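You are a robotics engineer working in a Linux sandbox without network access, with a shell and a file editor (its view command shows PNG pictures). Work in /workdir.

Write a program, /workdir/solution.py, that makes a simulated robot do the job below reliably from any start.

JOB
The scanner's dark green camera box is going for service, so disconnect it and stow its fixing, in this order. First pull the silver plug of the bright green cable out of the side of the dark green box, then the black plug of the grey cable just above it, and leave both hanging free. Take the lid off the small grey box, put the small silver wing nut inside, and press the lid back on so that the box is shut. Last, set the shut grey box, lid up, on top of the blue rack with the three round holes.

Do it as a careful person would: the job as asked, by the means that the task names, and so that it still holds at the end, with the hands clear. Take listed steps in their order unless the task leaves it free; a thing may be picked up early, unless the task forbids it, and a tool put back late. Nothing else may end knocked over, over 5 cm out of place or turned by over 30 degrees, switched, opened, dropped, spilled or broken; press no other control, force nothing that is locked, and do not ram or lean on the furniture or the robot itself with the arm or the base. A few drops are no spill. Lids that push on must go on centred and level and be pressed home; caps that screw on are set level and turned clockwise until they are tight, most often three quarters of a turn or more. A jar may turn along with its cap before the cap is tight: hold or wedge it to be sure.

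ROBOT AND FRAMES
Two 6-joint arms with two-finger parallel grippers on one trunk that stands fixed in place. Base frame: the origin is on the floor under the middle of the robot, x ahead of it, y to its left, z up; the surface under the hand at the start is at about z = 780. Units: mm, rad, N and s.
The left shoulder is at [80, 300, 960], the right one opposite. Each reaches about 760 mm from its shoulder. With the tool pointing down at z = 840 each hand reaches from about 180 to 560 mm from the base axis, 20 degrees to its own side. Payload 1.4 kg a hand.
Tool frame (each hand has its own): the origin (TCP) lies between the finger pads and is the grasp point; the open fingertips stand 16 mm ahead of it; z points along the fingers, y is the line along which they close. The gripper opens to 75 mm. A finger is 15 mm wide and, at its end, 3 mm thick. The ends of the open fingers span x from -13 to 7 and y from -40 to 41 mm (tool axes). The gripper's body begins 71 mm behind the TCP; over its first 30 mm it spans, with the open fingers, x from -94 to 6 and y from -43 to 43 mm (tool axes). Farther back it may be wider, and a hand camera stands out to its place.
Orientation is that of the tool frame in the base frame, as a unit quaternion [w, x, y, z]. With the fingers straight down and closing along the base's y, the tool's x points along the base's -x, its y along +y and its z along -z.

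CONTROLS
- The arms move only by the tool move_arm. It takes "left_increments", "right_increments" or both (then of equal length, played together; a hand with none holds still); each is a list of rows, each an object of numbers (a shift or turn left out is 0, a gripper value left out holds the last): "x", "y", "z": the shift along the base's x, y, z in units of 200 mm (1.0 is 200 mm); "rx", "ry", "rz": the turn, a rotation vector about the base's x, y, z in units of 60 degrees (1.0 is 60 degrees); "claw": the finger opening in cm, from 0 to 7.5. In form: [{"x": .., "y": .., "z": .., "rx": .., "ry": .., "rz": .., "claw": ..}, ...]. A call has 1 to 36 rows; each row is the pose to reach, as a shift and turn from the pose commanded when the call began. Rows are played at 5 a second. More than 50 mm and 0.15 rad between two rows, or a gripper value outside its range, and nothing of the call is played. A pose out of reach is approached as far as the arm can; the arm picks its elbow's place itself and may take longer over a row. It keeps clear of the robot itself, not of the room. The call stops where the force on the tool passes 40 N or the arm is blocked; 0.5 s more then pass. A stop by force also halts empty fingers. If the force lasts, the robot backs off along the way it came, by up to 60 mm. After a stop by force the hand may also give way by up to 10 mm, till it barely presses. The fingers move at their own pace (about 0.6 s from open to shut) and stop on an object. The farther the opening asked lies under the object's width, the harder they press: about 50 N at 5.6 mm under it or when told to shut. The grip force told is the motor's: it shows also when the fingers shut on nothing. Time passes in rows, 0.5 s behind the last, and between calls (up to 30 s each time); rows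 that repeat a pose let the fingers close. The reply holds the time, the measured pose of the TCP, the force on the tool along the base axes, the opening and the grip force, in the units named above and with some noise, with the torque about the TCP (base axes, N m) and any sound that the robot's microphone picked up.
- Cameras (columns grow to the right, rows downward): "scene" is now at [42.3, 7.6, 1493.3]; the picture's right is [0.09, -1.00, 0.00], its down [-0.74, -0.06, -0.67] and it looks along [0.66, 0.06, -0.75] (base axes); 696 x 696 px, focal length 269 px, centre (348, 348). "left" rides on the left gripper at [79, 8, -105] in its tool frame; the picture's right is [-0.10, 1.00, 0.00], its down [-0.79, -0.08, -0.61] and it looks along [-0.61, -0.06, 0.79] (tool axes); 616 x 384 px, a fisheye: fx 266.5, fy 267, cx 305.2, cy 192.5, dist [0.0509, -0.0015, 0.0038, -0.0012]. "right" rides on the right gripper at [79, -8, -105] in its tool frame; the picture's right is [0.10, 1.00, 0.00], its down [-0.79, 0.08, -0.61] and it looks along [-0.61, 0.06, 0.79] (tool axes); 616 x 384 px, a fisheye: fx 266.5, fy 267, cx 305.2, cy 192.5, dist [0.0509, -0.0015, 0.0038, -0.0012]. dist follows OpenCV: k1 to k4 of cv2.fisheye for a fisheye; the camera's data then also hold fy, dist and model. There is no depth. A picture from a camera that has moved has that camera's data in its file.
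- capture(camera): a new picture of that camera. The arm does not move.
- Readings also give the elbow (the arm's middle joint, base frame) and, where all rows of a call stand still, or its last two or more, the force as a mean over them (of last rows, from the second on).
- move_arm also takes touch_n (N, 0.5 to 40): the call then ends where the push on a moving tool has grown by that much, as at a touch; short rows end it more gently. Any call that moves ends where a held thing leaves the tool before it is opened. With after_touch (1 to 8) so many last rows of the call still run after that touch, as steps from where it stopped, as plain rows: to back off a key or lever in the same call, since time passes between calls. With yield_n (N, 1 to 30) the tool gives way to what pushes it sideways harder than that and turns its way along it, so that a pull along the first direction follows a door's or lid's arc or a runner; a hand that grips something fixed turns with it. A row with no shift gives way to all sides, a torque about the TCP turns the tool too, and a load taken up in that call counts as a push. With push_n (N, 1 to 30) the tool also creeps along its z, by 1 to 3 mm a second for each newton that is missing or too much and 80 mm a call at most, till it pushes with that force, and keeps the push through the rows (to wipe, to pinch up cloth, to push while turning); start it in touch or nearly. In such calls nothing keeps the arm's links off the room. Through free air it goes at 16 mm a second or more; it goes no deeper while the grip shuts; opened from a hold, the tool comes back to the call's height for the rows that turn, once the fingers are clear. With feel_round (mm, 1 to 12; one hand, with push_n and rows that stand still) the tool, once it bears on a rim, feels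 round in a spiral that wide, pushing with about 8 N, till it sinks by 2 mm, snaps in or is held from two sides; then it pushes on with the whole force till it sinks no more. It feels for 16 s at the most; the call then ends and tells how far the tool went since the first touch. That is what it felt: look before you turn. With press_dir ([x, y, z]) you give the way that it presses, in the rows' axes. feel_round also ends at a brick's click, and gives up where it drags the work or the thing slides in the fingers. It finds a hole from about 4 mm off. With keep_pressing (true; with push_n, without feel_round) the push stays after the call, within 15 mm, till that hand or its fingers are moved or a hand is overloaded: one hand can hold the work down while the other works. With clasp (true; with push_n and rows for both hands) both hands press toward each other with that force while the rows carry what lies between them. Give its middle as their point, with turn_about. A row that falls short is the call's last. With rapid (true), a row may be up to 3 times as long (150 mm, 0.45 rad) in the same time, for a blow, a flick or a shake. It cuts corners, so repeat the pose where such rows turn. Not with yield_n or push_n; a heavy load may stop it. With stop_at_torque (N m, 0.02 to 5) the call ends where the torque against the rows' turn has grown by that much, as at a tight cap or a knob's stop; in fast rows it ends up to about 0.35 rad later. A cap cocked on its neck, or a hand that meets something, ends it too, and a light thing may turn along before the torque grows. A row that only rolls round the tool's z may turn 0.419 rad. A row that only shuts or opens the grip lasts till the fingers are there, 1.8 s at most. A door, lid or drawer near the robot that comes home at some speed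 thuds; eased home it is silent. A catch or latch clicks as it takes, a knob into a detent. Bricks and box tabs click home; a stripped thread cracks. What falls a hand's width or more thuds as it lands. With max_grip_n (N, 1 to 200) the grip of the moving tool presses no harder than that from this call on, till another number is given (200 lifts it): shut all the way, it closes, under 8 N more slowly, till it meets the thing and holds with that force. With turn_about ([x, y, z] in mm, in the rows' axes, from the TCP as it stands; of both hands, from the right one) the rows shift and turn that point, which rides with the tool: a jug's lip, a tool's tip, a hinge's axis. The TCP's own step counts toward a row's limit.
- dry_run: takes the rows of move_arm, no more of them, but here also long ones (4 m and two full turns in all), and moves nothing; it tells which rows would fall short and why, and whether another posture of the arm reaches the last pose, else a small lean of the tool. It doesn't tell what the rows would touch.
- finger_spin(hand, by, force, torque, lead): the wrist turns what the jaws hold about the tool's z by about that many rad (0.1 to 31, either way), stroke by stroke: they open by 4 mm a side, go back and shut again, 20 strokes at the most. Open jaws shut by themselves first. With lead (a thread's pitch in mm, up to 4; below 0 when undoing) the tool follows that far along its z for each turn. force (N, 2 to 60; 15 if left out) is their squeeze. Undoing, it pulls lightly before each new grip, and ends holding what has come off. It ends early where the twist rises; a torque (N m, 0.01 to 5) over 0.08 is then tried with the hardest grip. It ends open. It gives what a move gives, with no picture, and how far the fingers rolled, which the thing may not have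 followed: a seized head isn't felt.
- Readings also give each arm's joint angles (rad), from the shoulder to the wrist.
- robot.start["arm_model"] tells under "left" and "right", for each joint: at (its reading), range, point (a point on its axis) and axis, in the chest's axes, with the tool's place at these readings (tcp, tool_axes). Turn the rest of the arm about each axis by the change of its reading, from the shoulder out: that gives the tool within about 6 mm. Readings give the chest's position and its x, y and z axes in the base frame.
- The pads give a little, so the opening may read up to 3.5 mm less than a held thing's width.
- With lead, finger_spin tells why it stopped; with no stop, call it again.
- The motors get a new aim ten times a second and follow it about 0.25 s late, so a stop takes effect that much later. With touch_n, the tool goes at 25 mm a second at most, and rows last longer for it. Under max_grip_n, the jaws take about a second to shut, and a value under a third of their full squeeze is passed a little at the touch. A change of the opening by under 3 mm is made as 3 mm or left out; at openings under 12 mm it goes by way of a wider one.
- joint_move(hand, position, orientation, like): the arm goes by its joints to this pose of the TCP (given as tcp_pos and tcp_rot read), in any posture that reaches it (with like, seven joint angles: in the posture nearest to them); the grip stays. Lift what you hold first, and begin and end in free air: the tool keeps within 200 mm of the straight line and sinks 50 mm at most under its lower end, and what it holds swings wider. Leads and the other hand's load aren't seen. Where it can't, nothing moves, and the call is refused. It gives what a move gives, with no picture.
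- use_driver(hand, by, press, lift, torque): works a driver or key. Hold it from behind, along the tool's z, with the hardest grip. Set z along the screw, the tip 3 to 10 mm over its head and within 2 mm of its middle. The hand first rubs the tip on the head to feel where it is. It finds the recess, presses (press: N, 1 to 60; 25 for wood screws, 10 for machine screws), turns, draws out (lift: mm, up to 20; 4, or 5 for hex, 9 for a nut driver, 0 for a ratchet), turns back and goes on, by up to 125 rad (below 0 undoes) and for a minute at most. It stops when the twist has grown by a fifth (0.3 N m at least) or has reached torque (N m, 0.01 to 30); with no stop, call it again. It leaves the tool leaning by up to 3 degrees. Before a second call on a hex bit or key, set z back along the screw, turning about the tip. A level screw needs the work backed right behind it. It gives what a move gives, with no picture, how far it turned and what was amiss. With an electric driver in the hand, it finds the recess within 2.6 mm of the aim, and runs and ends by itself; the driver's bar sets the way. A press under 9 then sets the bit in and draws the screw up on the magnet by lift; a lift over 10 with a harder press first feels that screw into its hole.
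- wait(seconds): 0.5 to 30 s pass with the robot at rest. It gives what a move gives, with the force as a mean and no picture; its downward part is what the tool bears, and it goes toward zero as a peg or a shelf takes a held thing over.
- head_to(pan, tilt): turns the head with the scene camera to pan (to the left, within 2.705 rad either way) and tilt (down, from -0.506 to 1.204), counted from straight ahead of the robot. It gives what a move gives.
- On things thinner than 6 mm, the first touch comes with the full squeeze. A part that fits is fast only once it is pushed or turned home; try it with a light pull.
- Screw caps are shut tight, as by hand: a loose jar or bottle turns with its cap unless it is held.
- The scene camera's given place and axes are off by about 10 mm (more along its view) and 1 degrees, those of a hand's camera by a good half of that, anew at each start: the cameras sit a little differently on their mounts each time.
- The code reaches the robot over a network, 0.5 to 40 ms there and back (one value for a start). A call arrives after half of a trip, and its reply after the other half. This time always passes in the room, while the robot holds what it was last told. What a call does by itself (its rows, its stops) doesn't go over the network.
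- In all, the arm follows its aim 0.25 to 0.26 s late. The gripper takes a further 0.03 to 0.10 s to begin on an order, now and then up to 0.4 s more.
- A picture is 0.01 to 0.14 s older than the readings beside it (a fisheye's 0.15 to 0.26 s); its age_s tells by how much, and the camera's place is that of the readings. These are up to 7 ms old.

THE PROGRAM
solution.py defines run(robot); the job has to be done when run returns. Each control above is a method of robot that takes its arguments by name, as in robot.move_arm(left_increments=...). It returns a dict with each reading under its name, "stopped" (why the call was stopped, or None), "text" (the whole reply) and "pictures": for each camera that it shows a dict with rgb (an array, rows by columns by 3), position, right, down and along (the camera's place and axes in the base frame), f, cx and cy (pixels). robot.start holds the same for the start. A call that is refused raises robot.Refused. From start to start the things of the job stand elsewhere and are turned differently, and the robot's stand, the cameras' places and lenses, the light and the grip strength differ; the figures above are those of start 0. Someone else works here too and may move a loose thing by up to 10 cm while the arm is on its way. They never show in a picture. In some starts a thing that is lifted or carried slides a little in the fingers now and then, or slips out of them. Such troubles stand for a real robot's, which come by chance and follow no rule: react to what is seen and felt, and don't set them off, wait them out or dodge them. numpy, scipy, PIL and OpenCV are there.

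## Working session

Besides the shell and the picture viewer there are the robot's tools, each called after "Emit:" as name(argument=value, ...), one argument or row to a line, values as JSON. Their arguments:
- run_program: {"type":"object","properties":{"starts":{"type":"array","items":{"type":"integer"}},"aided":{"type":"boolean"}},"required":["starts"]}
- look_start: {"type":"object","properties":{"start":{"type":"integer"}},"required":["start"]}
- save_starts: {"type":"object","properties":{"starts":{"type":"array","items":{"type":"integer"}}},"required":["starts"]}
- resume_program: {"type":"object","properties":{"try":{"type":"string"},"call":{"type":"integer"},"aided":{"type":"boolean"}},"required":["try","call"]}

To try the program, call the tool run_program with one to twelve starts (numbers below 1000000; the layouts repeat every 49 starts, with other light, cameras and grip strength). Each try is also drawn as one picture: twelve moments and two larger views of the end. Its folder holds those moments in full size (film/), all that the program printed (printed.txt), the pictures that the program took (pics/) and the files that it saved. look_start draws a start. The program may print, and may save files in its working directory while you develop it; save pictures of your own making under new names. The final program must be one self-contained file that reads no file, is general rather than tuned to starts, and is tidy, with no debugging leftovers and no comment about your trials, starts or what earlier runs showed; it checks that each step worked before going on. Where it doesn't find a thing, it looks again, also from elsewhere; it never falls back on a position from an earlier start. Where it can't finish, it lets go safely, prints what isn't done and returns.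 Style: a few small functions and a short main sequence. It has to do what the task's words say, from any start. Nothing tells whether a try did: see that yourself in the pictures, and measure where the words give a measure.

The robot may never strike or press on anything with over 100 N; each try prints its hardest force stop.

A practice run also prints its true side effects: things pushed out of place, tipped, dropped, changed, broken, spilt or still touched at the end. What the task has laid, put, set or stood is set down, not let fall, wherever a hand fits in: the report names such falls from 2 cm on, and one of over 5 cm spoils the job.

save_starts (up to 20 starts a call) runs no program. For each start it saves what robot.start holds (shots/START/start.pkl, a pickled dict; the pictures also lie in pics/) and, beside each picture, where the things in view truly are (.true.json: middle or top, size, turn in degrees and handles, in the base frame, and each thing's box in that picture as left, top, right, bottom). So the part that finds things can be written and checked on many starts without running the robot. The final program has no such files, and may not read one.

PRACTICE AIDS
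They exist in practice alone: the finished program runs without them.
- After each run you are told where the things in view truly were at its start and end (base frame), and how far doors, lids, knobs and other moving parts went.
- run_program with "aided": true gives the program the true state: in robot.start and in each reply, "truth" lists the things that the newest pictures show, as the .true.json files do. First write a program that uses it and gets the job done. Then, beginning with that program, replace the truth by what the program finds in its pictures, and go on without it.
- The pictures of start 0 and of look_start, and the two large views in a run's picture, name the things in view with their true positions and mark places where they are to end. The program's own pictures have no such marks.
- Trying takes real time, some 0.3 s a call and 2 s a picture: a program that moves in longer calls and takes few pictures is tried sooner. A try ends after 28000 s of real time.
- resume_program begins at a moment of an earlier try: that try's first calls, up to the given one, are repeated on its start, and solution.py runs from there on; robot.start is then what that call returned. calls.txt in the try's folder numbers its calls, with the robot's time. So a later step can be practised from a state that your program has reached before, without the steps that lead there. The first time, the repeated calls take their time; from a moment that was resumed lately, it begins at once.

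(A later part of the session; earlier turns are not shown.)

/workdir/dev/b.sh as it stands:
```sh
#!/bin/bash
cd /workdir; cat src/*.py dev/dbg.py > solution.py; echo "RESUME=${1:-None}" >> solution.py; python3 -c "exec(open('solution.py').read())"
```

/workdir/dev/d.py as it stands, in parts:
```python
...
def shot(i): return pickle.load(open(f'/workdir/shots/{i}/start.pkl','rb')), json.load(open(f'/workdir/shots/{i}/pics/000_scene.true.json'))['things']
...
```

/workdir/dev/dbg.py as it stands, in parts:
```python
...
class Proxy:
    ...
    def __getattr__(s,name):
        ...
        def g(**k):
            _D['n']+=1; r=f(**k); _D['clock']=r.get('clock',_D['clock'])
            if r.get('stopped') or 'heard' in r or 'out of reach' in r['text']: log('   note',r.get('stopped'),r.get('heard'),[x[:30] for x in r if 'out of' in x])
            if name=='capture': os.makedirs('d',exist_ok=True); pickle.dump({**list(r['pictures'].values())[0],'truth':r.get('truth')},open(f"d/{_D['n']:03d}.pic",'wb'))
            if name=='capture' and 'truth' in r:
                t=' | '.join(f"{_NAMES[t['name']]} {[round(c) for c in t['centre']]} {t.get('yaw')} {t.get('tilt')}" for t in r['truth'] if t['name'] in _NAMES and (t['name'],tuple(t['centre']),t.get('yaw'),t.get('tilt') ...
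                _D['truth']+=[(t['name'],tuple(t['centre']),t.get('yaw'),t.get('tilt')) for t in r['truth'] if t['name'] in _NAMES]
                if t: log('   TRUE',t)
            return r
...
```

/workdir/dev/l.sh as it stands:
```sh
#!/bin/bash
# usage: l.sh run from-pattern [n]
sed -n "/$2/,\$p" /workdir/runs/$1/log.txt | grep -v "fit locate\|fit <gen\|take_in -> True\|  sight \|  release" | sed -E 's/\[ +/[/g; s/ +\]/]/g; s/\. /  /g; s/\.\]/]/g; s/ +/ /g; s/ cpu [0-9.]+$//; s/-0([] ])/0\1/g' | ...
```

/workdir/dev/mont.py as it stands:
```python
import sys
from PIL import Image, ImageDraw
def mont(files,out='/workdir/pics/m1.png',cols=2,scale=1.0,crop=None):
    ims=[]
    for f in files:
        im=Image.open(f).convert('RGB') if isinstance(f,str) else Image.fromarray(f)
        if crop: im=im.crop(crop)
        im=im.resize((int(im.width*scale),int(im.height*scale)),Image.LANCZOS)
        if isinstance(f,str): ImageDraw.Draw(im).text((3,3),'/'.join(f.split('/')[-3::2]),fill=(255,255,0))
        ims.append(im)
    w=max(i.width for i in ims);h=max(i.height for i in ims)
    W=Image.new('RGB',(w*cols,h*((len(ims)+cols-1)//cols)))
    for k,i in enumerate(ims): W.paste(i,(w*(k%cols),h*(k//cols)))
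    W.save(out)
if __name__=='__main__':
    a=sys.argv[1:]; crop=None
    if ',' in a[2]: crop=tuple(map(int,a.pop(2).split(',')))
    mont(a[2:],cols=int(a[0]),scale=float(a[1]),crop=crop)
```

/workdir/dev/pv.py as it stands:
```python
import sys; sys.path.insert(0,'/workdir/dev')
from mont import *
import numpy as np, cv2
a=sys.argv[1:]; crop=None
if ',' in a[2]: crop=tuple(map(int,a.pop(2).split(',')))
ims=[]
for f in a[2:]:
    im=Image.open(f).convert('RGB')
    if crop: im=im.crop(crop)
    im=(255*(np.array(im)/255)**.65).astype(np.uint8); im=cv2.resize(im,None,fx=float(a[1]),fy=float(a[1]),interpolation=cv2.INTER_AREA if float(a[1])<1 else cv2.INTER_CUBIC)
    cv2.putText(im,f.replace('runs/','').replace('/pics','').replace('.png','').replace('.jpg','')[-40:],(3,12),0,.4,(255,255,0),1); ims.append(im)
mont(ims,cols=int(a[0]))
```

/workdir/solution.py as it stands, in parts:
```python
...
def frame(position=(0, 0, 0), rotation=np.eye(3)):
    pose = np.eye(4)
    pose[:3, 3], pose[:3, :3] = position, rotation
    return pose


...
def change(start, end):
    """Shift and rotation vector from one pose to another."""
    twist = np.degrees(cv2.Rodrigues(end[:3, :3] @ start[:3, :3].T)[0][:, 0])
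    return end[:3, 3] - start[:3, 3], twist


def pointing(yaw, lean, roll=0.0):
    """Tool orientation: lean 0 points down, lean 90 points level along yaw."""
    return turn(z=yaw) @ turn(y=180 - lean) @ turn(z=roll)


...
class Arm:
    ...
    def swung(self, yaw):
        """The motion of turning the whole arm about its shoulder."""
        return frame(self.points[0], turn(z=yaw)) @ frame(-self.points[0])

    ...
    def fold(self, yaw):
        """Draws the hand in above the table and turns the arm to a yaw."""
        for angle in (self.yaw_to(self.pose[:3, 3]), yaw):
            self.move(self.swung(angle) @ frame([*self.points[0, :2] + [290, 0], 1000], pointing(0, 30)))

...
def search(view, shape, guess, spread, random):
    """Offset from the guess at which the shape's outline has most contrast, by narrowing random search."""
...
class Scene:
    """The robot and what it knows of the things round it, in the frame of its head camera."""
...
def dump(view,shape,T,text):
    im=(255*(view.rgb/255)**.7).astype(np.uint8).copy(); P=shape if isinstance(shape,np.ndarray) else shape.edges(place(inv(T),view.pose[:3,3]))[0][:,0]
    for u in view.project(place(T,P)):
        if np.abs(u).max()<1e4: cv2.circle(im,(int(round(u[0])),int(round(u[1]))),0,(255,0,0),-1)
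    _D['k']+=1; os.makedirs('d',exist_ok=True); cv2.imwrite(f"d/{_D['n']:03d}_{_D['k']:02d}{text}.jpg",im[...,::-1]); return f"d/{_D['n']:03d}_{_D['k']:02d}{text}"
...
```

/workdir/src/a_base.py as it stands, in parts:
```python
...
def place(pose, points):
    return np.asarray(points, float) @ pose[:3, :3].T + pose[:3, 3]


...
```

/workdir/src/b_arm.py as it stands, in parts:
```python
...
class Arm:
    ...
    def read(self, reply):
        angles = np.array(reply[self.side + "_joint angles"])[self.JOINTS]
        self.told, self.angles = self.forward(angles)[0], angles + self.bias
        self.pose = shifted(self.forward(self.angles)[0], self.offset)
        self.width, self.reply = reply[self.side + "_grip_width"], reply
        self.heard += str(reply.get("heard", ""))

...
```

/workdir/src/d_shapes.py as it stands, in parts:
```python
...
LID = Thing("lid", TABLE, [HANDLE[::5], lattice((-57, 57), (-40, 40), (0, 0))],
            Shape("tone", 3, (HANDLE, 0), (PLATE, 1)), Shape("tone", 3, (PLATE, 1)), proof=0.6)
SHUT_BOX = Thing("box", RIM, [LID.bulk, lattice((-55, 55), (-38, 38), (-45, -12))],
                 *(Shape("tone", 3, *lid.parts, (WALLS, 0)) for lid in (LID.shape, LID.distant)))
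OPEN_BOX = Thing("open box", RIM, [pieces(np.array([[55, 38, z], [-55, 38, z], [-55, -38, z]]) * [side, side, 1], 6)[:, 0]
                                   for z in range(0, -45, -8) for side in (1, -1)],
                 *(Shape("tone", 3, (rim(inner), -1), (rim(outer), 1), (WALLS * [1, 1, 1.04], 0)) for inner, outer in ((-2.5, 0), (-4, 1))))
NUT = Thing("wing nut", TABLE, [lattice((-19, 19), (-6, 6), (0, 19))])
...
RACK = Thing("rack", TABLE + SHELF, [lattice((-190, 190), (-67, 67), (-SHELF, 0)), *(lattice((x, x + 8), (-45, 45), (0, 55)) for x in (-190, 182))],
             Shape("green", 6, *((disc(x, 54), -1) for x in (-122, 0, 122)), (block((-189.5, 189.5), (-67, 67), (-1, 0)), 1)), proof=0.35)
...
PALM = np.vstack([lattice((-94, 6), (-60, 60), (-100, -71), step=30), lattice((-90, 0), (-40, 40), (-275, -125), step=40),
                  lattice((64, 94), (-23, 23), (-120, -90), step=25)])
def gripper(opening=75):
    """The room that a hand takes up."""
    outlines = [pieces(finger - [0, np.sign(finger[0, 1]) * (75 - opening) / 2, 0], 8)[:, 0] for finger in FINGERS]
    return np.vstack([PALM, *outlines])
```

View /workdir/pics/m1.png

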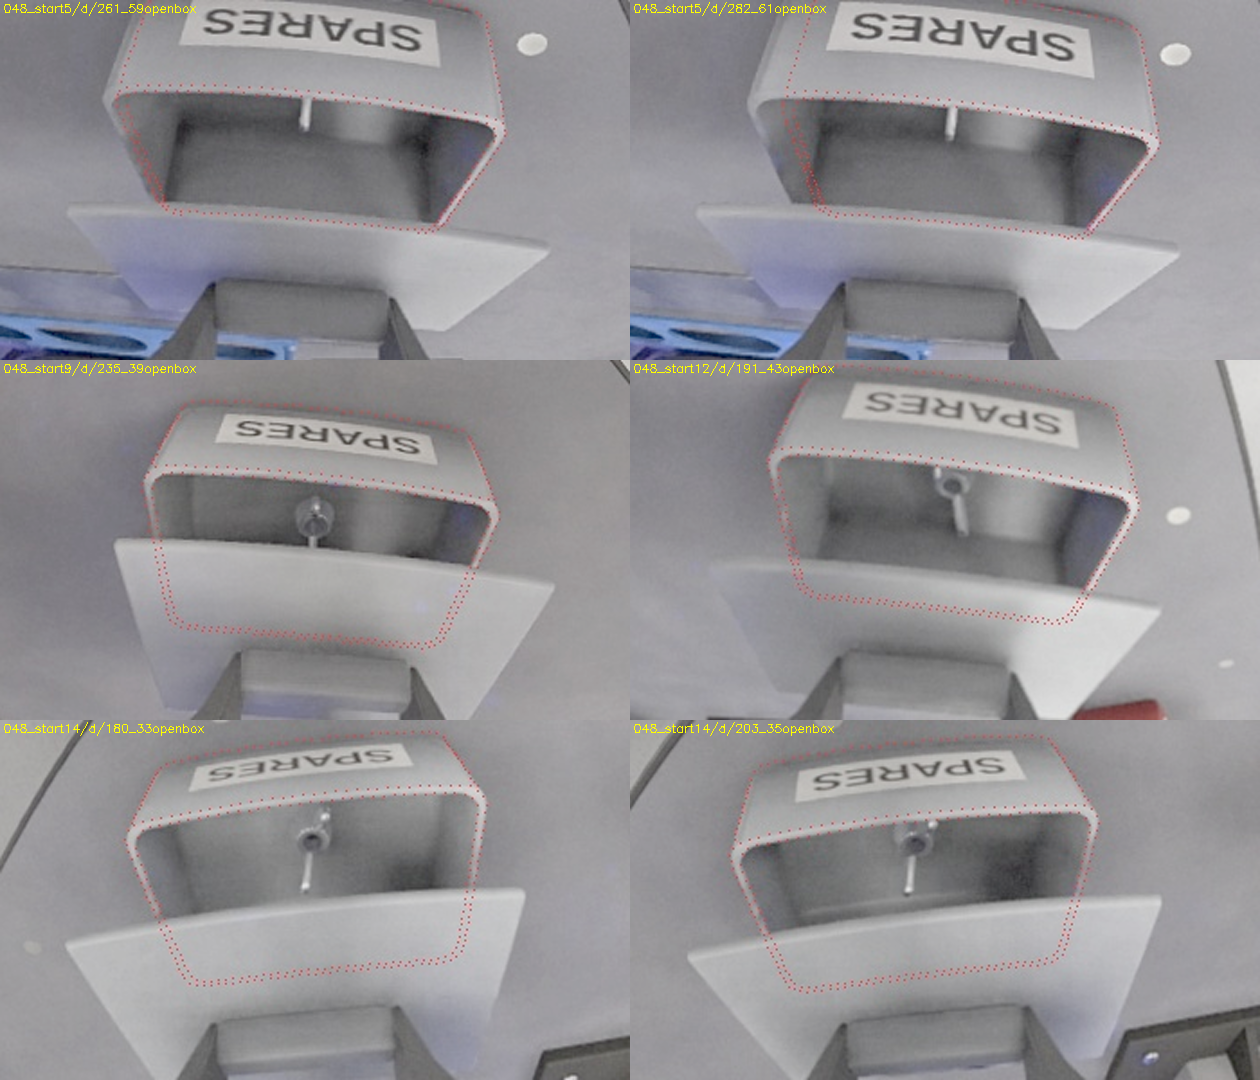

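```bash
cd /workdir && dev/l.sh 048_start9 "STEP take" 24; dev/l.sh 048_start9 "STEP press" 12; grep -n "^\[36[0-9]" runs/048_start9/log.txt | cut -c1-250
```

```text
[35 46s] STEP take the lid off the box
[43 60s] TRUE box [439, 400, 802] -90.0 0
[43 60s] cheapest -> (right, 270, 20, [325 -250 825] [0 0 -64.3])
[50 76s] fit sight box q=0.81 [4 17.3 6.2] [2.9 -2.7 -1.6] at [443 -38 831] -91
[53 78s] fit sight box q=0.81 [-2 2.7 1.8] [-0.2 0.2 0] at [437 -52 827] -90
[57 82s] close_on right box [4.1 -0.6 21.9] [159.7 0.1 -90.1] (44, 54) -> | now [435 -54.6 846.1] [179.9 20.2 180] w 48.8 
[61 86s] TRUE box [437, -50, 836] -90.0 1 | lid [438, -50, 869] -90.0 1
[61 86s] fit look_past_lid lid q=0.88 [0.1 0.7 -0.3] [0.1 -0.2 -0.1] at [437 -56 858] -90
[61 86s] fit stands_open openbox q=0.51 [18.9 -12.3 1.1] [0 0 0] at [458 -67 826] -90
[61 86s] stands_open right -> False | now [433.6 -55.6 880.5] [-179.8 19.8 -179.9] w 48.8 
[66 94s] set_down right [325 -250 825] [0 0 -64.3] -> | now [322.1 -252.3 845.8] [-180 20.2 -154.4] w 48.8 
[74 106s] TRUE box [325, -242, 805] -64.0 0 | lid [325, -242, 838] -64.0 0
[74 106s] fit sight box q=0.85 [-5.5 -0.4 14.4] [-3 0.9 -0.1] at [319 -252 840] -65
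[78 112s] note None pop []
[79 114s] note None None ['left hand out of reach, approa']
[80 114s] note None None ['left hand out of reach, approa']
[81 115s] note None None ['left hand out of reach, approa']
[82 120s] note None None ['left hand out of reach, approa']
[83 121s] prise right -> | now [316.2 -240.3 864.9] [176.4 20.3 -154.9] w 48.8 
[83 121s] BRACE 1 26,-9,-6,-20,5,
[90 126s] TRUE box [327, -248, 802] -63.0 0 | lid [326, -236, 869] -64.0 2
[90 126s] fit look_past_lid lid q=0.70 [-1.2 -0.2 0.7] [-0.5 -1.4 -0.9] at [325 -245 858] -65
[90 126s] fit stands_open openbox q=0.92 [2.4 -6.9 -1.4] [0 0 1.5] at [327 -257 824] -63
[90 126s] stands_open right -> True | now [322.6 -247.1 880.9] [179 20.9 -154.1] w 48.8 
[197 257s] STEP press the lid on
[205 270s] cheapest -> (right, 90, 20, [342.2 -247.4 825] [0 0 -62.9]) 
[212 281s] fit sight lid q=0.93 [-0.8 -0.3 0.4] [-0.2 -1.2 0.4] at [528 -319 780] -63
[217 284s] fit sight lid q=0.95 [0.6 0.9 1.4] [0 -0.3 0] at [529 -318 781] -63
[220 288s] close_on right lid [5.7 -1.9 19.2] [159.7 0.6 -89.8] (44, 54) -> | now [526.9 -317.7 799.7] [179.4 20.3 -153] w 48.8 
[235 302s] TRUE lid [345, -238, 867] -62.0 1
[235 302s] fit look_past_lid lid q=0.71 [-2.8 1.1 0.1] [-0.4 -1.2 -0.8] at [342 -243 857] -63
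[235 302s] fit stands_open openbox q=0.94 [0.4 -1.1 -0.6] [0 0 -0.1] at [343 -248 824] -63
[235 302s] stands_open right -> True | now [342.6 -243.5 877.2] [179.1 21.2 -152.4] w 48.8 
[245 311s] REL [5 3 0]
[261 328s] TRUE box [346, -244, 802] -63.0 0 | nut [353, -241, 794] 30.0 0 | lid [350, -240, 869] -62.0 1
[261 328s] fit look_past_lid lid q=0.72 [-0.2 0 0.1] [-0.3 -0.1 -0.1] at [346 -245 860] -63
115:[361 428s]    TRUE box [349, -247, 802] -62.0 0 | nut [356, -245, 794] 31.0 0 | lid [352, -244, 868] -62.0 1
116:[361 428s]   fit look_past_lid lid q=0.71 [-0. -0. -0.] [-0.   0.2  0. ] at [ 349. -250.  859.] -63
117:[361 428s]   fit stands_open openbox q=0.92 [ 1.4 -0.9  0.1] [-0.   0.   0.1] at [ 347. -253.  825.] -63
118:[361 428s]   stands_open right -> True | now [ 349.6 -250.5  878.8] [ 178.1   21.2 -152. ] w 48.8 
119:[361 428s] FAILED Failed('the lid did not go home') ['shut_box']
120:[361 428s] STEP let go
121:[362 430s]    note stopped in row 6 (left hand): the force on the tool passed its limit at 44 N (the readings are from after the stop); the commanded pose is now the measured one None []
122:[362 430s] FAILED Failed('a move was stopped: stopped in row 6 (left hand): the force on the tool passed its limit at 44 N (the readings are from after the stop); the commanded pose is now the measured one') ['let_go', 'release', 'move', 'play']
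123:[362 430s] STEP let go
124:[366 434s]   release left 75 ->  | now [288.1 314.1 885.1] [120.3 -22.2 142.8] w 74.4 
```

```bash
cd /workdir && python3 - <<'E'
s=open('dev/dbg.py').read()
s=s.replace("""            if r.get('stopped') or""","""            if name=='move_arm':
                with open('moves.txt','a') as fm:
                    for sd in('left','right'):
                        if sd+'_increments' in k: print(_D['n'],sd[0],len(k[sd+'_increments']),' '.join(f'{x:.3f}' for i,x in enumerate(r[sd+'_joint angles']) if i!=2),'|',*[round(x) for x in r[sd+'_tcp_pos']],'| F',*[round(x) for x in r[sd+'_contact_force']],'w',r[sd+'_grip_width'],sys._getframe(2).f_code.co_name,sys._getframe(3).f_code.co_name,sys._getframe(4).f_code.co_name,file=fm)
            if r.get('stopped') or""")
open('dev/dbg.py','w').write(s)
E
ls runs/048_start9/*.pkl; dev/b.sh "('048_start9',35,1)"
```

```text
runs/048_start9/prise_67.pkl
runs/048_start9/state_0.pkl
runs/048_start9/state_1003.pkl
runs/048_start9/state_103.pkl
runs/048_start9/state_1044.pkl
runs/048_start9/state_19.pkl
runs/048_start9/state_197.pkl
runs/048_start9/state_35.pkl
runs/048_start9/state_390.pkl
runs/048_start9/state_558.pkl
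runs/048_start9/state_730.pkl
runs/048_start9/state_895.pkl
```

Emit:
resume_program(
  try="048_start9",
  call=35,
  aided=true,
)

```text
start 9: the program ran to its end; ended at 153 s after 80 calls; force stops 0; side effects: none; picture: runs/049_start9/film.png
truly, at the start (base frame, mm): data plug middle [550.0, 226.0, 1226.0], turned -120.0 degrees; trigger plug middle [559.0, 231.0, 1268.0], turned -120.0 degrees; parts box middle [439.0, -50.0, 802.0], turned -90.0 degrees; wing nut middle [432.0, 56.0, 790.0], turned 63.0 degrees; blue component rack middle [739.0, -214.0, 830.0], turned -92.0 degrees; parts box lid middle [439.0, 400.0, 835.0], turned -90.0 degrees; parts box middle [439.0, 400.0, 802.0], turned -90.0 degrees; parts box lid middle [439.0, -50.0, 835.0], turned -90.0 degrees; black scanner lead middle [662.0, 447.0, 937.0]; black link cable middle [607.0, 389.0, 1161.0]; spray can button middle [555.0, 615.0, 927.0], slid to -0.0 (shut 0.0, open 4.0); matting spray can middle [555.0, 615.0, 848.0], turned -90.0 degrees; green data cable middle [554.0, 291.0, 1241.0]; camera box data socket middle [579.0, 209.0, 1226.0], slid to -0.0 (shut 0.0, open 0.0); grey trigger cable middle [554.0, 282.0, 1270.0]; camera box trigger socket middle [587.0, 215.0, 1268.0], slid to 0.0 (shut 0.0, open 0.0)
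truly, at the end (base frame, mm): data plug middle [552.0, 245.0, 1178.0], turned -129.0 degrees; trigger plug middle [556.0, 236.0, 1242.0], turned -125.0 degrees; parts box middle [333.0, -248.0, 802.0], turned -62.0 degrees; wing nut middle [432.0, 56.0, 790.0], turned 63.0 degrees; blue component rack middle [739.0, -214.0, 830.0], turned -92.0 degrees; parts box lid middle [532.0, -302.0, 790.0], turned -63.0 degrees; parts box lid middle [439.0, 400.0, 835.0], turned -90.0 degrees; parts box middle [439.0, 400.0, 802.0], turned -90.0 degrees; matting spray can middle [555.0, 615.0, 848.0], turned -90.0 degrees; spray can button middle [555.0, 615.0, 927.0], slid to -0.0 (shut 0.0, open 4.0); gauge block middle [320.0, 770.0, 794.0], turned -85.0 degrees; black scanner lead middle [662.0, 447.0, 937.0]
truly, parts that move: spray can button slides from 0 (shut) to 4 (open) mm: -0 at the start, -0 to -0 on the way, -0 at the end; camera box data socket slides from 0 (shut) to 0 (open) mm: -0 at the start, -0 to -0 on the way, 0 at the end; camera box trigger socket slides from 0 (shut) to 0 (open) mm: 0 at the start, 0 to 0 on the way, 0 at the end
```

```bash
cd /workdir && awk '$1>=62 && $1<=100' runs/049_start9/moves.txt; grep -h "note\|BRACE" runs/049_start9/log.txt; python3 - <<'E'
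import pickle,numpy as np
s=pickle.load(open('/workdir/shots/9/start.pkl','rb'))
print(np.array(s['arm_model']['left']['range']).T)
E
```

```text
62 r 1 0.628 0.555 1.426 0.820 1.765 0.621 | 432 -38 901 | F -1 -3 -5 w 48.8 move travel set_down
63 r 13 0.195 -0.185 2.306 0.613 1.468 -0.223 | 322 -241 905 | F 4 2 1 w 48.8 move travel set_down
64 r 2 0.194 -0.141 2.370 0.517 1.463 -0.230 | 320 -241 881 | F -2 0 1 w 48.8 move reach travel
65 r 1 0.188 -0.141 2.370 0.508 1.463 -0.232 | 322 -242 882 | F 1 -1 -1 w 48.8 move reach travel
66 r 3 0.192 -0.115 2.407 0.447 1.466 -0.232 | 322 -242 867 | F 1 0 2 w 48.8 move reach lower
67 r 4 0.194 -0.082 2.436 0.379 1.470 -0.230 | 324 -241 855 | F -2 -1 5 w 48.8 move lower set_down
68 r 1 0.197 -0.084 2.429 0.389 1.477 -0.230 | 325 -241 857 | F 2 -1 -5 w 48.8 move open_box logged
69 l 1 -1.503 -0.243 2.005 0.853 1.571 0.002 | 80 590 999 | F -1 -1 0 w 75.2 pl move fold
70 l 22 1.121 -0.257 1.991 0.871 1.566 -0.002 | 185 39 1006 | F -1 -1 1 w 75.2 pl move fold
71 l 1 1.122 -0.262 1.990 0.878 1.560 -0.003 | 183 40 1007 | F -1 1 -4 w 75.2 pl move travel
72 l 14 1.253 0.393 2.220 -0.426 1.684 -1.478 | 271 -141 884 | F -2 4 3 w 74.8 pl move travel
73 l 1 1.246 0.396 2.211 -0.429 1.679 -1.478 | 274 -143 886 | F -2 5 1 w 75.2 pl move reach
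76 l 1 1.244 0.398 2.208 -0.429 1.674 -1.482 | 274 -144 886 | F -2 2 0 w 0.0 pl grip prise
77 l 8 1.243 0.707 2.086 -0.653 1.669 -1.463 | 287 -180 821 | F -2 4 2 w 0.0 pl move reach
78 l 1 1.241 0.710 2.079 -0.658 1.672 -1.468 | 289 -182 822 | F -3 6 3 w 0.0 pl move reach
79 l 1 1.246 0.716 2.073 -0.660 1.674 -1.470 | 287 -184 822 | F -1 2 2 w 0.0 pl move reach
80 l 2 1.241 0.730 2.035 -0.637 1.672 -1.470 | 292 -190 823 | F -1 4 2 w 0.0 pl move prise
81 l 5 1.243 0.731 2.030 -0.632 1.674 -1.473 | 292 -191 823 | F -2 7 4 w 0.0 pl prise g
81 r 5 0.197 -0.087 2.426 0.387 1.477 -0.234 | 327 -241 858 | F 2 -3 -4 w 48.8 pl prise g
82 l 4 1.239 0.733 2.028 -0.634 1.672 -1.475 | 293 -192 824 | F -3 8 6 w 0.0 pl prise g
82 r 4 0.201 -0.089 2.426 0.386 1.477 -0.232 | 327 -240 859 | F 8 -6 -6 w 48.8 pl prise g
83 l 3 1.237 0.733 2.026 -0.634 1.670 -1.475 | 293 -192 824 | F -7 11 6 w 0.0 pl prise g
83 r 3 0.201 -0.089 2.426 0.386 1.473 -0.230 | 327 -240 859 | F 7 -6 -5 w 48.8 pl prise g
84 l 2 1.241 0.733 2.026 -0.634 1.667 -1.477 | 292 -193 824 | F -6 11 6 w 0.0 pl prise g
84 r 2 0.201 -0.089 2.426 0.387 1.473 -0.232 | 326 -240 859 | F 4 -9 -7 w 48.8 pl prise g
85 l 2 1.239 0.756 2.025 -0.642 1.637 -1.471 | 288 -194 813 | F -3 9 3 w 0.0 pl prise g
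85 r 2 0.227 -0.101 2.424 0.410 1.349 -0.182 | 315 -212 864 | F 4 -4 -3 w 48.8 pl prise g
86 l 8 1.244 0.709 2.068 -0.656 1.635 -1.471 | 283 -190 826 | F 2 -4 -2 w 0.0 pl prise g
86 r 8 0.222 -0.129 2.395 0.482 1.319 -0.183 | 310 -209 876 | F 4 0 -1 w 48.8 pl prise g
87 l 3 1.244 0.684 2.086 -0.649 1.634 -1.471 | 282 -186 831 | F 1 -3 -4 w 0.0 pl move prise
88 l 14 1.244 0.684 2.086 -0.649 1.634 -1.471 | 282 -186 831 | F 2 -2 -3 w 0.0 pl move fold
89 l 22 0.504 0.314 2.553 0.677 2.578 0.520 | 226 355 840 | F 1 -1 -2 w 0.0 pl move fold
90 l 1 0.504 0.312 2.557 0.681 2.573 0.524 | 225 355 840 | F 1 -1 -2 w 75.2 pl grip park
91 r 1 0.220 -0.136 2.391 0.489 1.316 -0.180 | 310 -209 878 | F 1 1 -2 w 48.8 move reach stands_open
92 r 2 0.209 -0.152 2.370 0.538 1.340 -0.197 | 310 -217 884 | F 0 2 -3 w 48.8 move reach stands_open
93 r 1 0.201 -0.159 2.356 0.553 1.344 -0.218 | 312 -220 889 | F 0 2 -3 w 48.8 move reach stands_open
94 r 1 0.192 -0.148 2.354 0.555 1.344 -0.218 | 312 -222 887 | F -5 1 -2 w 48.8 move reach stands_open
95 r 1 0.194 -0.152 2.354 0.559 1.344 -0.216 | 312 -222 888 | F 1 0 -3 w 48.8 move reach stands_open
98 r 2 0.194 -0.178 2.340 0.602 1.234 -0.209 | 303 -205 900 | F -1 1 -3 w 48.8 move travel set_down
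99 r 14 -0.127 0.548 1.428 0.845 1.288 -0.503 | 506 -331 905 | F -8 2 -2 w 48.8 move travel set_down
100 r 4 -0.124 0.634 1.566 0.614 1.288 -0.503 | 510 -330 838 | F -1 0 3 w 48.8 move reach travel
[72 105s]    note None None ['left hand out of reach, approa']
[85 118s]    note None pop []
[86 120s]    note None None ['left hand out of reach, approa']
[87 120s]    note None None ['left hand out of reach, approa']
[88 121s]    note None None ['left hand out of reach, approa']
[89 126s]    note None None ['left hand out of reach, approa']
[90 127s] BRACE 5 -0,-3,1,1,2, 2,-2,0,-0,2, 3,-1,1,-1,2, 3,-4,1,-1,2, 40,-10,-18,-34,7,
[[-2.58309 -1.53589  0.       0.03491 -1.53589  0.03491 -2.05949]
 [ 3.01942  2.05949  0.       3.05433  1.53589  3.10669  2.05949]]
```

```bash
cd /workdir && cat src/*.py > solution.py && cat >> solution.py <<'E'

def run(robot):
    print({k:v for k,v in robot.start.items() if 'out of' in k})
    for d in ([0,40,0],[0,0,40],[-10,40,30],[40,0,0],[-40,0,0]):
        r=robot.dry_run(left_increments=[dict(x=d[0]/200*k,y=d[1]/200*k,z=d[2]/200*k) for k in (.5,1,2)])
        print(d,r['text'][:600])
E
```

```text
(no output)
```

Emit:
resume_program(
  try="049_start9",
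  call=87,
)

```text
start 9: the program ran to its end; ended at 120 s after 5 calls; force stops 0; side effects: grey box/cap is still touched; picture: runs/050_start9/film.png
truly, at the start (base frame, mm): data plug middle [550.0, 226.0, 1226.0], turned -120.0 degrees; trigger plug middle [559.0, 231.0, 1268.0], turned -120.0 degrees; parts box middle [439.0, -50.0, 802.0], turned -90.0 degrees; wing nut middle [432.0, 56.0, 790.0], turned 63.0 degrees; blue component rack middle [739.0, -214.0, 830.0], turned -92.0 degrees; parts box lid middle [439.0, 400.0, 835.0], turned -90.0 degrees; parts box middle [439.0, 400.0, 802.0], turned -90.0 degrees; parts box lid middle [439.0, -50.0, 835.0], turned -90.0 degrees; black scanner lead middle [662.0, 447.0, 937.0]; black link cable middle [607.0, 389.0, 1161.0]; spray can button middle [555.0, 615.0, 927.0], slid to -0.0 (shut 0.0, open 4.0); matting spray can middle [555.0, 615.0, 848.0], turned -90.0 degrees; green data cable middle [554.0, 291.0, 1241.0]; camera box data socket middle [579.0, 209.0, 1226.0], slid to -0.0 (shut 0.0, open 0.0); grey trigger cable middle [554.0, 282.0, 1270.0]; camera box trigger socket middle [587.0, 215.0, 1268.0], slid to 0.0 (shut 0.0, open 0.0)
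truly, at the end (base frame, mm): data plug middle [552.0, 245.0, 1178.0], turned -129.0 degrees; trigger plug middle [556.0, 236.0, 1242.0], turned -125.0 degrees; parts box middle [333.0, -248.0, 802.0], turned -62.0 degrees; wing nut middle [432.0, 56.0, 790.0], turned 63.0 degrees; blue component rack middle [739.0, -214.0, 830.0], turned -92.0 degrees; parts box lid middle [313.0, -209.0, 856.0], turned -61.0 degrees
truly, parts that move: spray can button slides from 0 (shut) to 4 (open) mm: -0 at the start, -0 to -0 on the way, -0 at the end; camera box data socket slides from 0 (shut) to 0 (open) mm: -0 at the start, -0 to -0 on the way, 0 at the end; camera box trigger socket slides from 0 (shut) to 0 (open) mm: 0 at the start, 0 to 0 on the way, 0 at the end
{'left hand out of reach, approached as far as the arm can': "row 1 (row 1: the arm would meet the robot's body; short by 10.0 mm and 0.0 rad)"}
[0, 40, 0] left hand would fall short: row 1, 2, 3 (row 1: the arm would meet the robot's body; short by 19.0 mm and 0.0 rad; no clear posture reaches the last pose from here; it does with the tool turned by [0.244, 0.105, -0.017] rad about the base axes)
[0, 0, 40] every row is in reach
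[-10, 40, 30] left hand would fall short: row 1, 2, 3 (row 1: the arm would meet the robot's body; short by 26.0 mm and 0.0 rad; another posture of the arm reaches the last pose)
[40, 0, 0] every row is in reach
[-40, 0, 0] left hand would fall short: row 1, 2, 3 (row 1: the arm would meet the robot's body; short by 20.0 mm and 0.0 rad; no clear posture reaches the last pose from here; it does with the tool turned by [0.244, 0.314, -0.332] rad about the base axes)
```

```bash
cd /workdir && cat src/*.py > solution.py && cat >> solution.py <<'E'

def run(robot):
    import pickle,re
    s=Scene(robot); h=s.hands[0]
    s.hands[1].fold(-85); h.fold(-20)
    out=[]
    for lean,roll in ((10,0),(30,0),(55,0),(55,90)):
      for z in (810,900,1000):
        for r in (290,350,420,500,580):
            poses=[h.swung(y)@frame([80+r,300,z],pointing(0,lean,roll)) for y in np.linspace(-20,-90,36)]
            rows=[dict(zip(("x","y","z","rx","ry","rz"),(np.concatenate(change(h.aim,p))/np.repeat([200,60],3)).tolist())) for p in poses]
            t=robot.dry_run(left_increments=rows)['text']
            m=re.search(r'\(row (\d+): ([^;)]*)',t)
            out.append((lean,roll,z,r,m and int(m[1]),m and m[2],poses[int(m[1])-1] if m else None))
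    pickle.dump(out,open('body.pkl','wb'))
E
```

```text
(no output)
```

Emit:
run_program(
  starts=[0],
  aided=true,
)

```text
start 0: the program ran to its end; ended at 11 s after 64 calls; force stops 0; side effects: none; picture: runs/051_start0/film.png
truly, at the start (base frame, mm): data plug middle [650.0, 276.0, 1226.0], turned -120.0 degrees; trigger plug middle [659.0, 281.0, 1268.0], turned -120.0 degrees; parts box middle [460.0, -152.0, 802.0], turned -90.0 degrees; wing nut middle [542.0, -19.0, 790.0], turned 50.0 degrees; blue component rack middle [733.0, -178.0, 830.0], turned 160.0 degrees; parts box lid middle [460.0, 298.0, 835.0], turned -90.0 degrees; parts box middle [460.0, 298.0, 802.0], turned -90.0 degrees; parts box lid middle [460.0, -152.0, 835.0], turned -90.0 degrees; black scanner lead middle [762.0, 497.0, 937.0]; black link cable middle [707.0, 439.0, 1161.0]; green data cable middle [654.0, 341.0, 1241.0]; camera box data socket middle [679.0, 259.0, 1226.0], slid to -0.0 (shut 0.0, open 0.0)
truly, at the end (base frame, mm): data plug middle [650.0, 276.0, 1226.0], turned -120.0 degrees; trigger plug middle [659.0, 281.0, 1268.0], turned -120.0 degrees; parts box middle [460.0, -152.0, 802.0], turned -90.0 degrees; wing nut middle [542.0, -19.0, 790.0], turned 50.0 degrees; blue component rack middle [733.0, -178.0, 830.0], turned 160.0 degrees; parts box lid middle [460.0, 298.0, 835.0], turned -90.0 degrees; parts box middle [460.0, 298.0, 802.0], turned -90.0 degrees; parts box lid middle [460.0, -152.0, 835.0], turned -90.0 degrees; camera box data socket middle [679.0, 259.0, 1226.0], slid to -0.0 (shut 0.0, open 0.0); green data cable middle [654.0, 341.0, 1241.0]; grey trigger cable middle [654.0, 332.0, 1270.0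]
truly, parts that move: camera box data socket slides from 0 (shut) to 0 (open) mm: -0 at the start, -0 to -0 on the way, -0 at the end; camera box trigger socket slides from 0 (shut) to 0 (open) mm: 0 at the start, 0 to 0 on the way, 0 at the end
```

```bash
cd /workdir && cat > /tmp/a.py <<'E'
exec(open('/workdir/dev/d.py').read())
import pickle
np.set_printoptions(precision=0,suppress=True)
class R: start=shot(0)[0]
h=Arm(R,'left')
for lean,roll,z,r,row,why,P in pickle.load(open('/workdir/runs/051_start0/body.pkl','rb')):
    if row:
        w=place(P,h.wrist); print(lean,roll,z,r,-18-2*row,why[:28],'wrist',w,'palm minx',place(P,PALM)[:,0].min().round(), 'palm r',norm(place(P,PALM)[:,:2],axis=1).min().round())
    else: print(lean,roll,z,r,'ok')
E
python3 /tmp/a.py
```

```text
10 0 810 290 -60 the arm would meet the robot wrist [ 215.   30. 1054.] palm minx 138.0 palm r 153.0
10 0 810 350 -66 the arm would meet the robot wrist [ 211.  -40. 1054.] palm minx 143.0 palm r 152.0
10 0 810 420 -70 the arm would meet the robot wrist [ 211. -115. 1054.] palm minx 146.0 palm r 151.0
10 0 810 500 -72 the arm would meet the robot wrist [ 221. -196. 1054.] palm minx 156.0 palm r 189.0
10 0 810 580 -20 the arm can't take that pose wrist [ 625.   94. 1054.] palm minx 509.0 palm r 522.0
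10 0 900 290 ok
10 0 900 350 ok
10 0 900 420 ok
10 0 900 500 -20 the arm can't take that pose wrist [ 550.  121. 1144.] palm minx 434.0 palm r 456.0
10 0 900 580 -20 the arm can't take that pose wrist [ 625.   94. 1144.] palm minx 509.0 palm r 522.0
10 0 1000 290 ok
10 0 1000 350 ok
10 0 1000 420 -44 joint 4 at its end (1 is at  wrist [ 377.   -7. 1244.] palm minx 279.0 palm r 285.0
10 0 1000 500 -20 joint 4 at its end (1 is at  wrist [ 550.  121. 1244.] palm minx 434.0 palm r 456.0
10 0 1000 580 -20 joint 4 at its end (1 is at  wrist [ 625.   94. 1244.] palm minx 509.0 palm r 522.0
30 0 810 290 -56 the arm would meet the robot wrist [ 187.  111. 1040.] palm minx 123.0 palm r 162.0
30 0 810 350 -64 the arm would meet the robot wrist [ 186.   41. 1040.] palm minx 126.0 palm r 144.0
30 0 810 420 -68 the arm would meet the robot wrist [ 194.  -32. 1040.] palm minx 136.0 palm r 136.0
30 0 810 500 -72 the arm would meet the robot wrist [ 195. -117. 1040.] palm minx 140.0 palm r 159.0
30 0 810 580 -74 the arm would meet the robot wrist [ 202. -198. 1040.] palm minx 149.0 palm r 215.0
30 0 900 290 ok
30 0 900 350 ok
30 0 900 420 ok
30 0 900 500 -82 the arm would meet the robot wrist [ 121. -134. 1130.] palm minx 65.0 palm r 112.0
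30 0 900 580 -20 the arm can't take that pose wrist [ 547.  123. 1130.] palm minx 481.0 palm r 492.0
30 0 1000 290 ok
30 0 1000 350 ok
30 0 1000 420 ok
30 0 1000 500 -82 the arm would meet the other wrist [ 121. -134. 1230.] palm minx 65.0 palm r 112.0
30 0 1000 580 -20 the arm can't take that pose wrist [ 547.  123. 1230.] palm minx 481.0 palm r 492.0
55 0 810 290 -46 the arm would meet the robot wrist [156. 200. 984.] palm minx 90.0 palm r 198.0
55 0 810 350 -60 the arm would meet the robot wrist [159. 128. 984.] palm minx 98.0 palm r 152.0
55 0 810 420 -66 the arm would meet the robot wrist [169.  55. 984.] palm minx 111.0 palm r 137.0
55 0 810 500 -70 the arm would meet the robot wrist [179. -27. 984.] palm minx 123.0 palm r 123.0
55 0 810 580 -74 the arm would meet the robot wrist [ 178. -112.  984.] palm minx 125.0 palm r 144.0
55 0 900 290 ok
55 0 900 350 ok
55 0 900 420 ok
55 0 900 500 -84 the arm would meet the robot wrist [  96.  -46. 1074.] palm minx 46.0 palm r 51.0
55 0 900 580 -80 the arm would meet the other wrist [ 134. -122. 1074.] palm minx 86.0 palm r 114.0
55 0 1000 290 ok
55 0 1000 350 ok
55 0 1000 420 ok
55 0 1000 500 ok
55 0 1000 580 -82 the arm would meet the other wrist [ 119. -124. 1174.] palm minx 72.0 palm r 105.0
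55 90 810 290 -42 the arm would meet the robot wrist [114. 192. 948.] palm minx 46.0 palm r 173.0
55 90 810 350 -52 the arm would meet the robot wrist [132. 137. 948.] palm minx 64.0 palm r 142.0
55 90 810 420 -60 the arm would meet the robot wrist [143.  68. 948.] palm minx 78.0 palm r 112.0
55 90 810 500 -66 the arm would meet the robot wrist [151. -13. 948.] palm minx 88.0 palm r 90.0
55 90 810 580 -70 the arm would meet the robot wrist [156. -94. 948.] palm minx 96.0 palm r 114.0
55 90 900 290 -70 the arm would meet the robot wrist [  57.  179. 1038.] palm minx -4.0 palm r 65.0
55 90 900 350 -74 the arm would meet the robot wrist [  65.  122. 1038.] palm minx 7.0 palm r 46.0
55 90 900 420 -76 the arm would meet the robot wrist [  76.   54. 1038.] palm minx 19.0 palm r 41.0
55 90 900 500 -78 the arm would meet the robot wrist [  84.  -25. 1038.] palm minx 28.0 palm r 32.0
55 90 900 580 -78 the arm would meet the robot wrist [ 101. -103. 1038.] palm minx 45.0 palm r 77.0
55 90 1000 290 -88 the arm would meet the robot wrist [  20.  186. 1138.] palm minx -28.0 palm r 12.0
55 90 1000 350 -88 the arm would meet the robot wrist [  22.  126. 1138.] palm minx -26.0 palm r 3.0
55 90 1000 420 ok
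55 90 1000 500 -90 the arm would meet the robot wrist [  16.  -23. 1138.] palm minx -34.0 palm r 2.0
55 90 1000 580 -78 the arm would meet the other wrist [ 101. -103. 1138.] palm minx 45.0 palm r 77.0
```

```bash
cd /workdir && cat > /tmp/a.py <<'E'
exec(open('/workdir/dev/d.py').read())
import pickle
np.set_printoptions(precision=0,suppress=True,linewidth=200)
D=[(lean,roll,z,r,P) for lean,roll,z,r,row,why,P in pickle.load(open('/workdir/runs/051_start0/body.pkl','rb')) if row and 'robot' in why]
for nm,B in(('palm',PALM),('grip',gripper())):
  res=[]
  for x0 in range(0,220,10):
    for z0 in range(760,1000,10):
        d=[norm(np.maximum(place(P,B)[:,[0,2]]-[x0,z0],0),axis=1).min() for *_,P in D]
        if min(d)>0: res.append((np.std(d),x0,z0,np.array(d)))
  for r in sorted(res,key=lambda r:r[0])[:3]: print(nm,r)
E
python3 /tmp/a.py
```

```text
palm (np.float64(25.816721906522822), 0, 790, array([168., 172., 172., 181., 152., 155., 164., 168., 175., 168., 153., 149., 156., 165., 161., 115., 137., 144., 143., 141., 140., 111., 112., 114., 116., 125., 202., 202., 202.]))
palm (np.float64(25.88804606457924), 0, 780, array([174., 178., 178., 186., 156., 158., 168., 171., 179., 177., 155., 150., 157., 166., 163., 123., 144., 147., 145., 143., 142., 121., 121., 123., 125., 134., 212., 212., 212.]))
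palm (np.float64(26.12472272822005), 0, 800, array([163., 167., 168., 177., 149., 152., 161., 165., 171., 160., 153., 149., 156., 164., 157., 108., 130., 137., 142., 139., 138., 102., 102., 106., 108., 117., 192., 192., 192.]))
grip (np.float64(20.942821472190126), 0, 760, array([182., 176., 176., 185., 165., 167., 176., 179., 183., 157., 159., 155., 161., 169., 167., 139., 153., 153., 152., 150., 149., 139., 139., 142., 143., 151., 213., 214., 210.]))
grip (np.float64(20.969141445778746), 0, 770, array([178., 173., 173., 182., 160., 162., 171., 174., 179., 149., 156., 152., 159., 167., 164., 131., 149., 150., 148., 146., 145., 130., 130., 133., 134., 142., 204., 204., 201.]))
grip (np.float64(21.049161310557345), 10, 780, array([165., 160., 159., 168., 147., 149., 158., 160., 165., 135., 145., 141., 148., 156., 153., 117., 136., 137., 136., 134., 133., 117., 117., 119., 121., 128., 191., 192., 188.]))
```

```bash
cd /workdir && cat > /tmp/a.py <<'E'
exec(open('/workdir/dev/d.py').read())
import pickle
np.set_printoptions(precision=0,suppress=True,linewidth=200)
D=[(lean,roll,z,r,P) for lean,roll,z,r,row,why,P in pickle.load(open('/workdir/runs/051_start0/body.pkl','rb')) if row and 'robot' in why]
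print(np.array([P[0,3] for *_,P in D]))
for k in (0,.5,1,1.5,2):
    print(k,np.array([(place(P,gripper())@[1,0,k]).min()-780*k for *_,P in D]))
E
python3 /tmp/a.py; rm -f pics/m1.png; python3 dev/pv.py 1 0.8 runs/049_start9/film/09*.png
```

```text
[215. 210. 210. 221. 233. 222. 225. 221. 225. 132. 275. 245. 239. 238. 225. 114. 290. 288. 280. 271. 265. 166. 162. 166. 168. 185.  71.  73.  60.]
0 [138. 143. 146. 156. 123. 126. 136. 140. 149.  65.  90.  98. 111. 123. 125.  46.  46.  64.  78.  88.  96.  -4.   7.  19.  28.  45. -28. -26. -34.]
0.5 [187. 181. 180. 190. 174. 176. 187. 189. 195. 146. 164. 160. 167. 175. 170. 121. 123. 141. 155. 157. 156. 102. 102. 109. 113. 129.  79.  81.  72.]
1 [196. 190. 189. 199. 204. 203. 205. 200. 204. 200. 175. 166. 171. 177. 173. 173. 179. 178. 174. 169. 167. 158. 158. 164. 168. 185. 185. 187. 177.]
1.5 [205. 199. 198. 208. 225. 211. 213. 208. 212. 253. 177. 168. 173. 179. 175. 220. 191. 189. 185. 180. 177. 213. 213. 220. 224. 241. 291. 293. 283.]
2 [214. 208. 207. 217. 234. 220. 221. 216. 221. 307. 179. 170. 175. 182. 177. 267. 202. 200. 195. 191. 188. 269. 269. 276. 280. 297. 397. 399. 389.]
```

View /workdir/pics/m1.png

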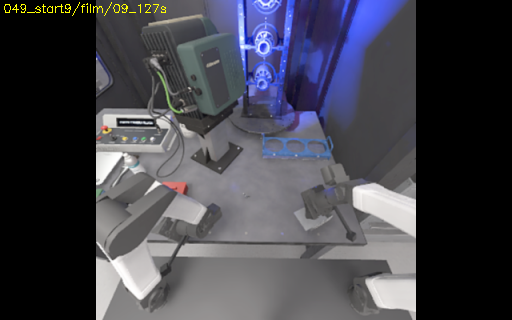

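```bash
cd /workdir && cat > /tmp/a.py <<'E'
exec(open('/workdir/dev/d.py').read())
import pickle
np.set_printoptions(precision=0,suppress=True,linewidth=200)
D=[(lean,roll,z,r,P) for lean,roll,z,r,row,why,P in pickle.load(open('/workdir/runs/051_start0/body.pkl','rb')) if row and 'robot' in why]
for z0 in (820,840,860,880,900):
    print(z0,np.array([(lambda p:p[p[:,2]<z0,0].min(initial=999))(place(P,gripper())) for *_,P in D]))
E
python3 /tmp/a.py; grep -h "cheapest" runs/04[58]_start*/log.txt | grep "825" | cut -c1-120 | awk '{$1="";$2="";print}' | head -40
```

```text
820 [174. 168. 168. 178. 190. 177. 179. 175. 180. 999. 153. 149. 156. 164. 161. 999. 141. 142. 140. 138. 137. 999. 999. 999. 999. 999. 999. 999. 999.]
840 [166. 160. 160. 170. 176. 164. 167. 163. 168. 999. 153. 149. 156. 163. 152. 999. 141. 142. 140. 138. 137. 999. 999. 999. 999. 999. 999. 999. 999.]
860 [156. 150. 150. 160. 139. 143. 153. 152. 157. 999. 153. 149. 156. 160. 151. 999. 137. 140. 139. 138. 137. 999. 999. 999. 999. 999. 999. 999. 999.]
880 [153. 147. 147. 157. 135. 139. 150. 151. 156. 999. 153. 149. 149. 152. 144.  78. 114. 121. 124. 126. 127. 125. 123. 128. 131. 147. 999. 999. 999.]
900 [140. 144. 147. 157. 135. 139. 148. 146. 152.  91. 153. 149. 149. 152. 144.  71.  91. 102. 109. 113. 117.  46.  46.  53.  57.  73. 999. 999. 999.]
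  cheapest -> (right, 270, 20, [ 325. -350. 825.] [ 0. 0. -67.8])
  cheapest -> (right, 90, 20, [ 326. -346. 825.] [ 0. 0. -67.3])
  cheapest -> (right, 270, 20, [475. -75. 825.] [ 0. 0. -42.1])
  cheapest -> (left, 270, 20, [400. 300. 825.] [ 0. 0. -119.6])
  cheapest -> (left, 270, 20, [475. 225. 825.] [ 0. 0. -128.3])
  cheapest -> (left, 90, 30, [417.8 327.8 825. ] [ 0. 0. -118.5])
  cheapest -> (right, 270, 20, [475. -25. 825.] [ 0. 0. -38.1])
  cheapest -> (right, 90, 20, [475.8 -27.1 825. ] [ 0. 0. -36.9])
  cheapest -> (left, 270, 30, [475. 125. 825.] [ 0. 0. -134.3])
  cheapest -> (left, 90, 30, [480.4 128.5 825. ] [ 0. 0. -135.2])
  cheapest -> (left, 270, 30, [525. 100. 825.] [ 0. 0. -139.3])
  cheapest -> (left, 90, 20, [524. 99.9 825. ] [ 0. 0. -141.2])
  cheapest -> (right, 270, 20, [ 375. -400. 825.] [ 0. 0. -65.8]) cpu 2.9
  cheapest -> (right, 90, 30, [ 367.2 -393.3 825. ] [ 0. 0. -66.7])
  cheapest -> (right, 270, 20, [425. -25. 825.] [ 0. 0. -41.7]) cpu 2.6
  cheapest -> (right, 90, 30, [433.7 -33. 825. ] [ 0. 0. -41.9])
  cheapest -> (left, 270, 30, [425. 200. 825.] [ 0. 0. -126.1])
  cheapest -> (left, 90, 20, [419.1 202.5 825. ] [ 0. 0. -126.4])
  cheapest -> (left, 270, 50, [450. 75. 825.] [ 0. 0. -136.1]) cpu 3.1
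  cheapest -> (left, 90, 20, [465.5 67.6 825. ] [ 0. 0. -137.2])
  cheapest -> (right, 270, 40, [ 475. -225. 825.] [ 0. 0. -51.7])
  cheapest -> (right, 90, 40, [ 478.9 -235.8 825. ] [ 0. 0. -51.6])
  cheapest -> (right, 270, 40, [ 425. -225. 825.] [ 0. 0. -55.2])
  cheapest -> (right, 90, 20, [ 416.2 -216.6 825. ] [ 0. 0. -50.8])
  cheapest -> (right, 270, 20, [ 450. -350. 825.] [ 0. 0. -59.])
  cheapest -> (right, 90, 30, [ 452. -344.8 825. ] [ 0. 0. -58.5])
  cheapest -> (right, 270, 20, [ 325. -250. 825.] [ 0. 0. -64.3]) cpu 2.2
  cheapest -> (right, 90, 20, [ 342.2 -247.4 825. ] [ 0. 0. -62.9])
  cheapest -> (right, 270, 20, [ 364.4 -255.1 825. ] [ 0. 0. 118.1])
  cheapest -> (right, 270, 20, [ 374.9 -254.4 825. ] [ 0. 0. 121.3])
  cheapest -> (right, 270, 20, [ 382.4 -259.2 825. ] [ 0. 0. 125.6])
  cheapest -> (right, 270, 20, [ 393. -266.4 825. ] [ 0. 0. 129.3])
```

```bash
cd /workdir && cat >> dev/d.py <<'E'
def state(path):
    class U(pickle.Unpickler):
        def persistent_load(s,i): return None if i=='robot' else {t.name:t for t in(LID,SHUT_BOX,OPEN_BOX,RACK,NUT)}[i]
    return U(open('/workdir/runs/'+path,'rb')).load()
E
cat > /tmp/a.py <<'E'
import pickle
exec(open('/workdir/dev/d.py').read())
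np.set_printoptions(precision=3,suppress=True,linewidth=200)
for n in (35,103,197,390,895):
    w,d=state(f'048_start9/state_{n}.pkl')
    for h in d['hands']: print(n,h['side'],[x.round() for x in change(h['aim'],h['told'])],h['sag'],h['told'][:3,3].round())
E
python3 /tmp/a.py; ls dev
```

```text
35 left [array([ 3., -1.,  2.]), array([ 0., -0., -0.])] [ 0.     0.005 -0.01   0.003  0.002  0.001] [ 489.  239. 1275.]
35 right [array([0., 0., 0.]), array([0., 0., 0.])] [0. 0. 0. 0. 0. 0.] [ 399. -300.  884.]
103 left [array([ 147., -226., -169.]), array([ 34.,  58., -74.])] [0. 0. 0. 0. 0. 0.] [228. 363. 836.]
103 right [array([ -8.,  14., -27.]), array([3., 3., 1.])] [-0.005 -0.032 -0.035  0.037  0.04  -0.012] [ 514. -320.  880.]
197 left [array([ 151., -225., -169.]), array([ 34.,  58., -73.])] [0. 0. 0. 0. 0. 0.] [232. 363. 836.]
197 right [array([ -6.,  13., -20.]), array([4., 0., 1.])] [-0.007 -0.019 -0.04   0.04   0.04  -0.015] [ 346. -237.  885.]
390 left [array([ 2., -3., -8.]), array([ 2., -3.,  1.])] [0. 0. 0. 0. 0. 0.] [ 82. 587. 991.]
390 right [array([ -5.,  13., -17.]), array([-0., -3.,  1.])] [0. 0. 0. 0. 0. 0.] [  82. -576.  982.]
895 left [array([ 2., -5., -9.]), array([ 1., -3.,  1.])] [0. 0. 0. 0. 0. 0.] [ 82. 585. 990.]
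895 right [array([ -7.,  11., -19.]), array([-1., -3.,  1.])] [0. 0. 0. 0. 0. 0.] [  80. -578.  980.]
__pycache__
b.sh
c1.pkl
c1.py
c2.py
c3.py
d.py
dbg.py
e1.py
e10.py
e11.py
e12.py
e13.py
e14.py
e15.py
e16.py
e17.py
e18.py
e19.py
e2.py
e20.py
e21.py
e22.py
e23.py
e24.py
e25.py
e26.py
e27.py
e3.py
e4.py
e5.py
e6.py
e7.py
e8.py
e9.py
ed.py
fing.py
fingers.npy
g1.py
g2.py
g3.py
g4.py
h15.py
id.py
kin.py
l.sh
lib0.py
mont.py
n1.py
pv.py
r.sh
r1.py
s1.py
s10.py
s11.py
s12.py
s13.py
s2.py
s3.py
s4.py
s5.py
s6.py
s7.py
s8.py
s9.py
src_v1
src_v2
src_v3
t1.py
tab.py
vis.py
x.py
x26.sh
```

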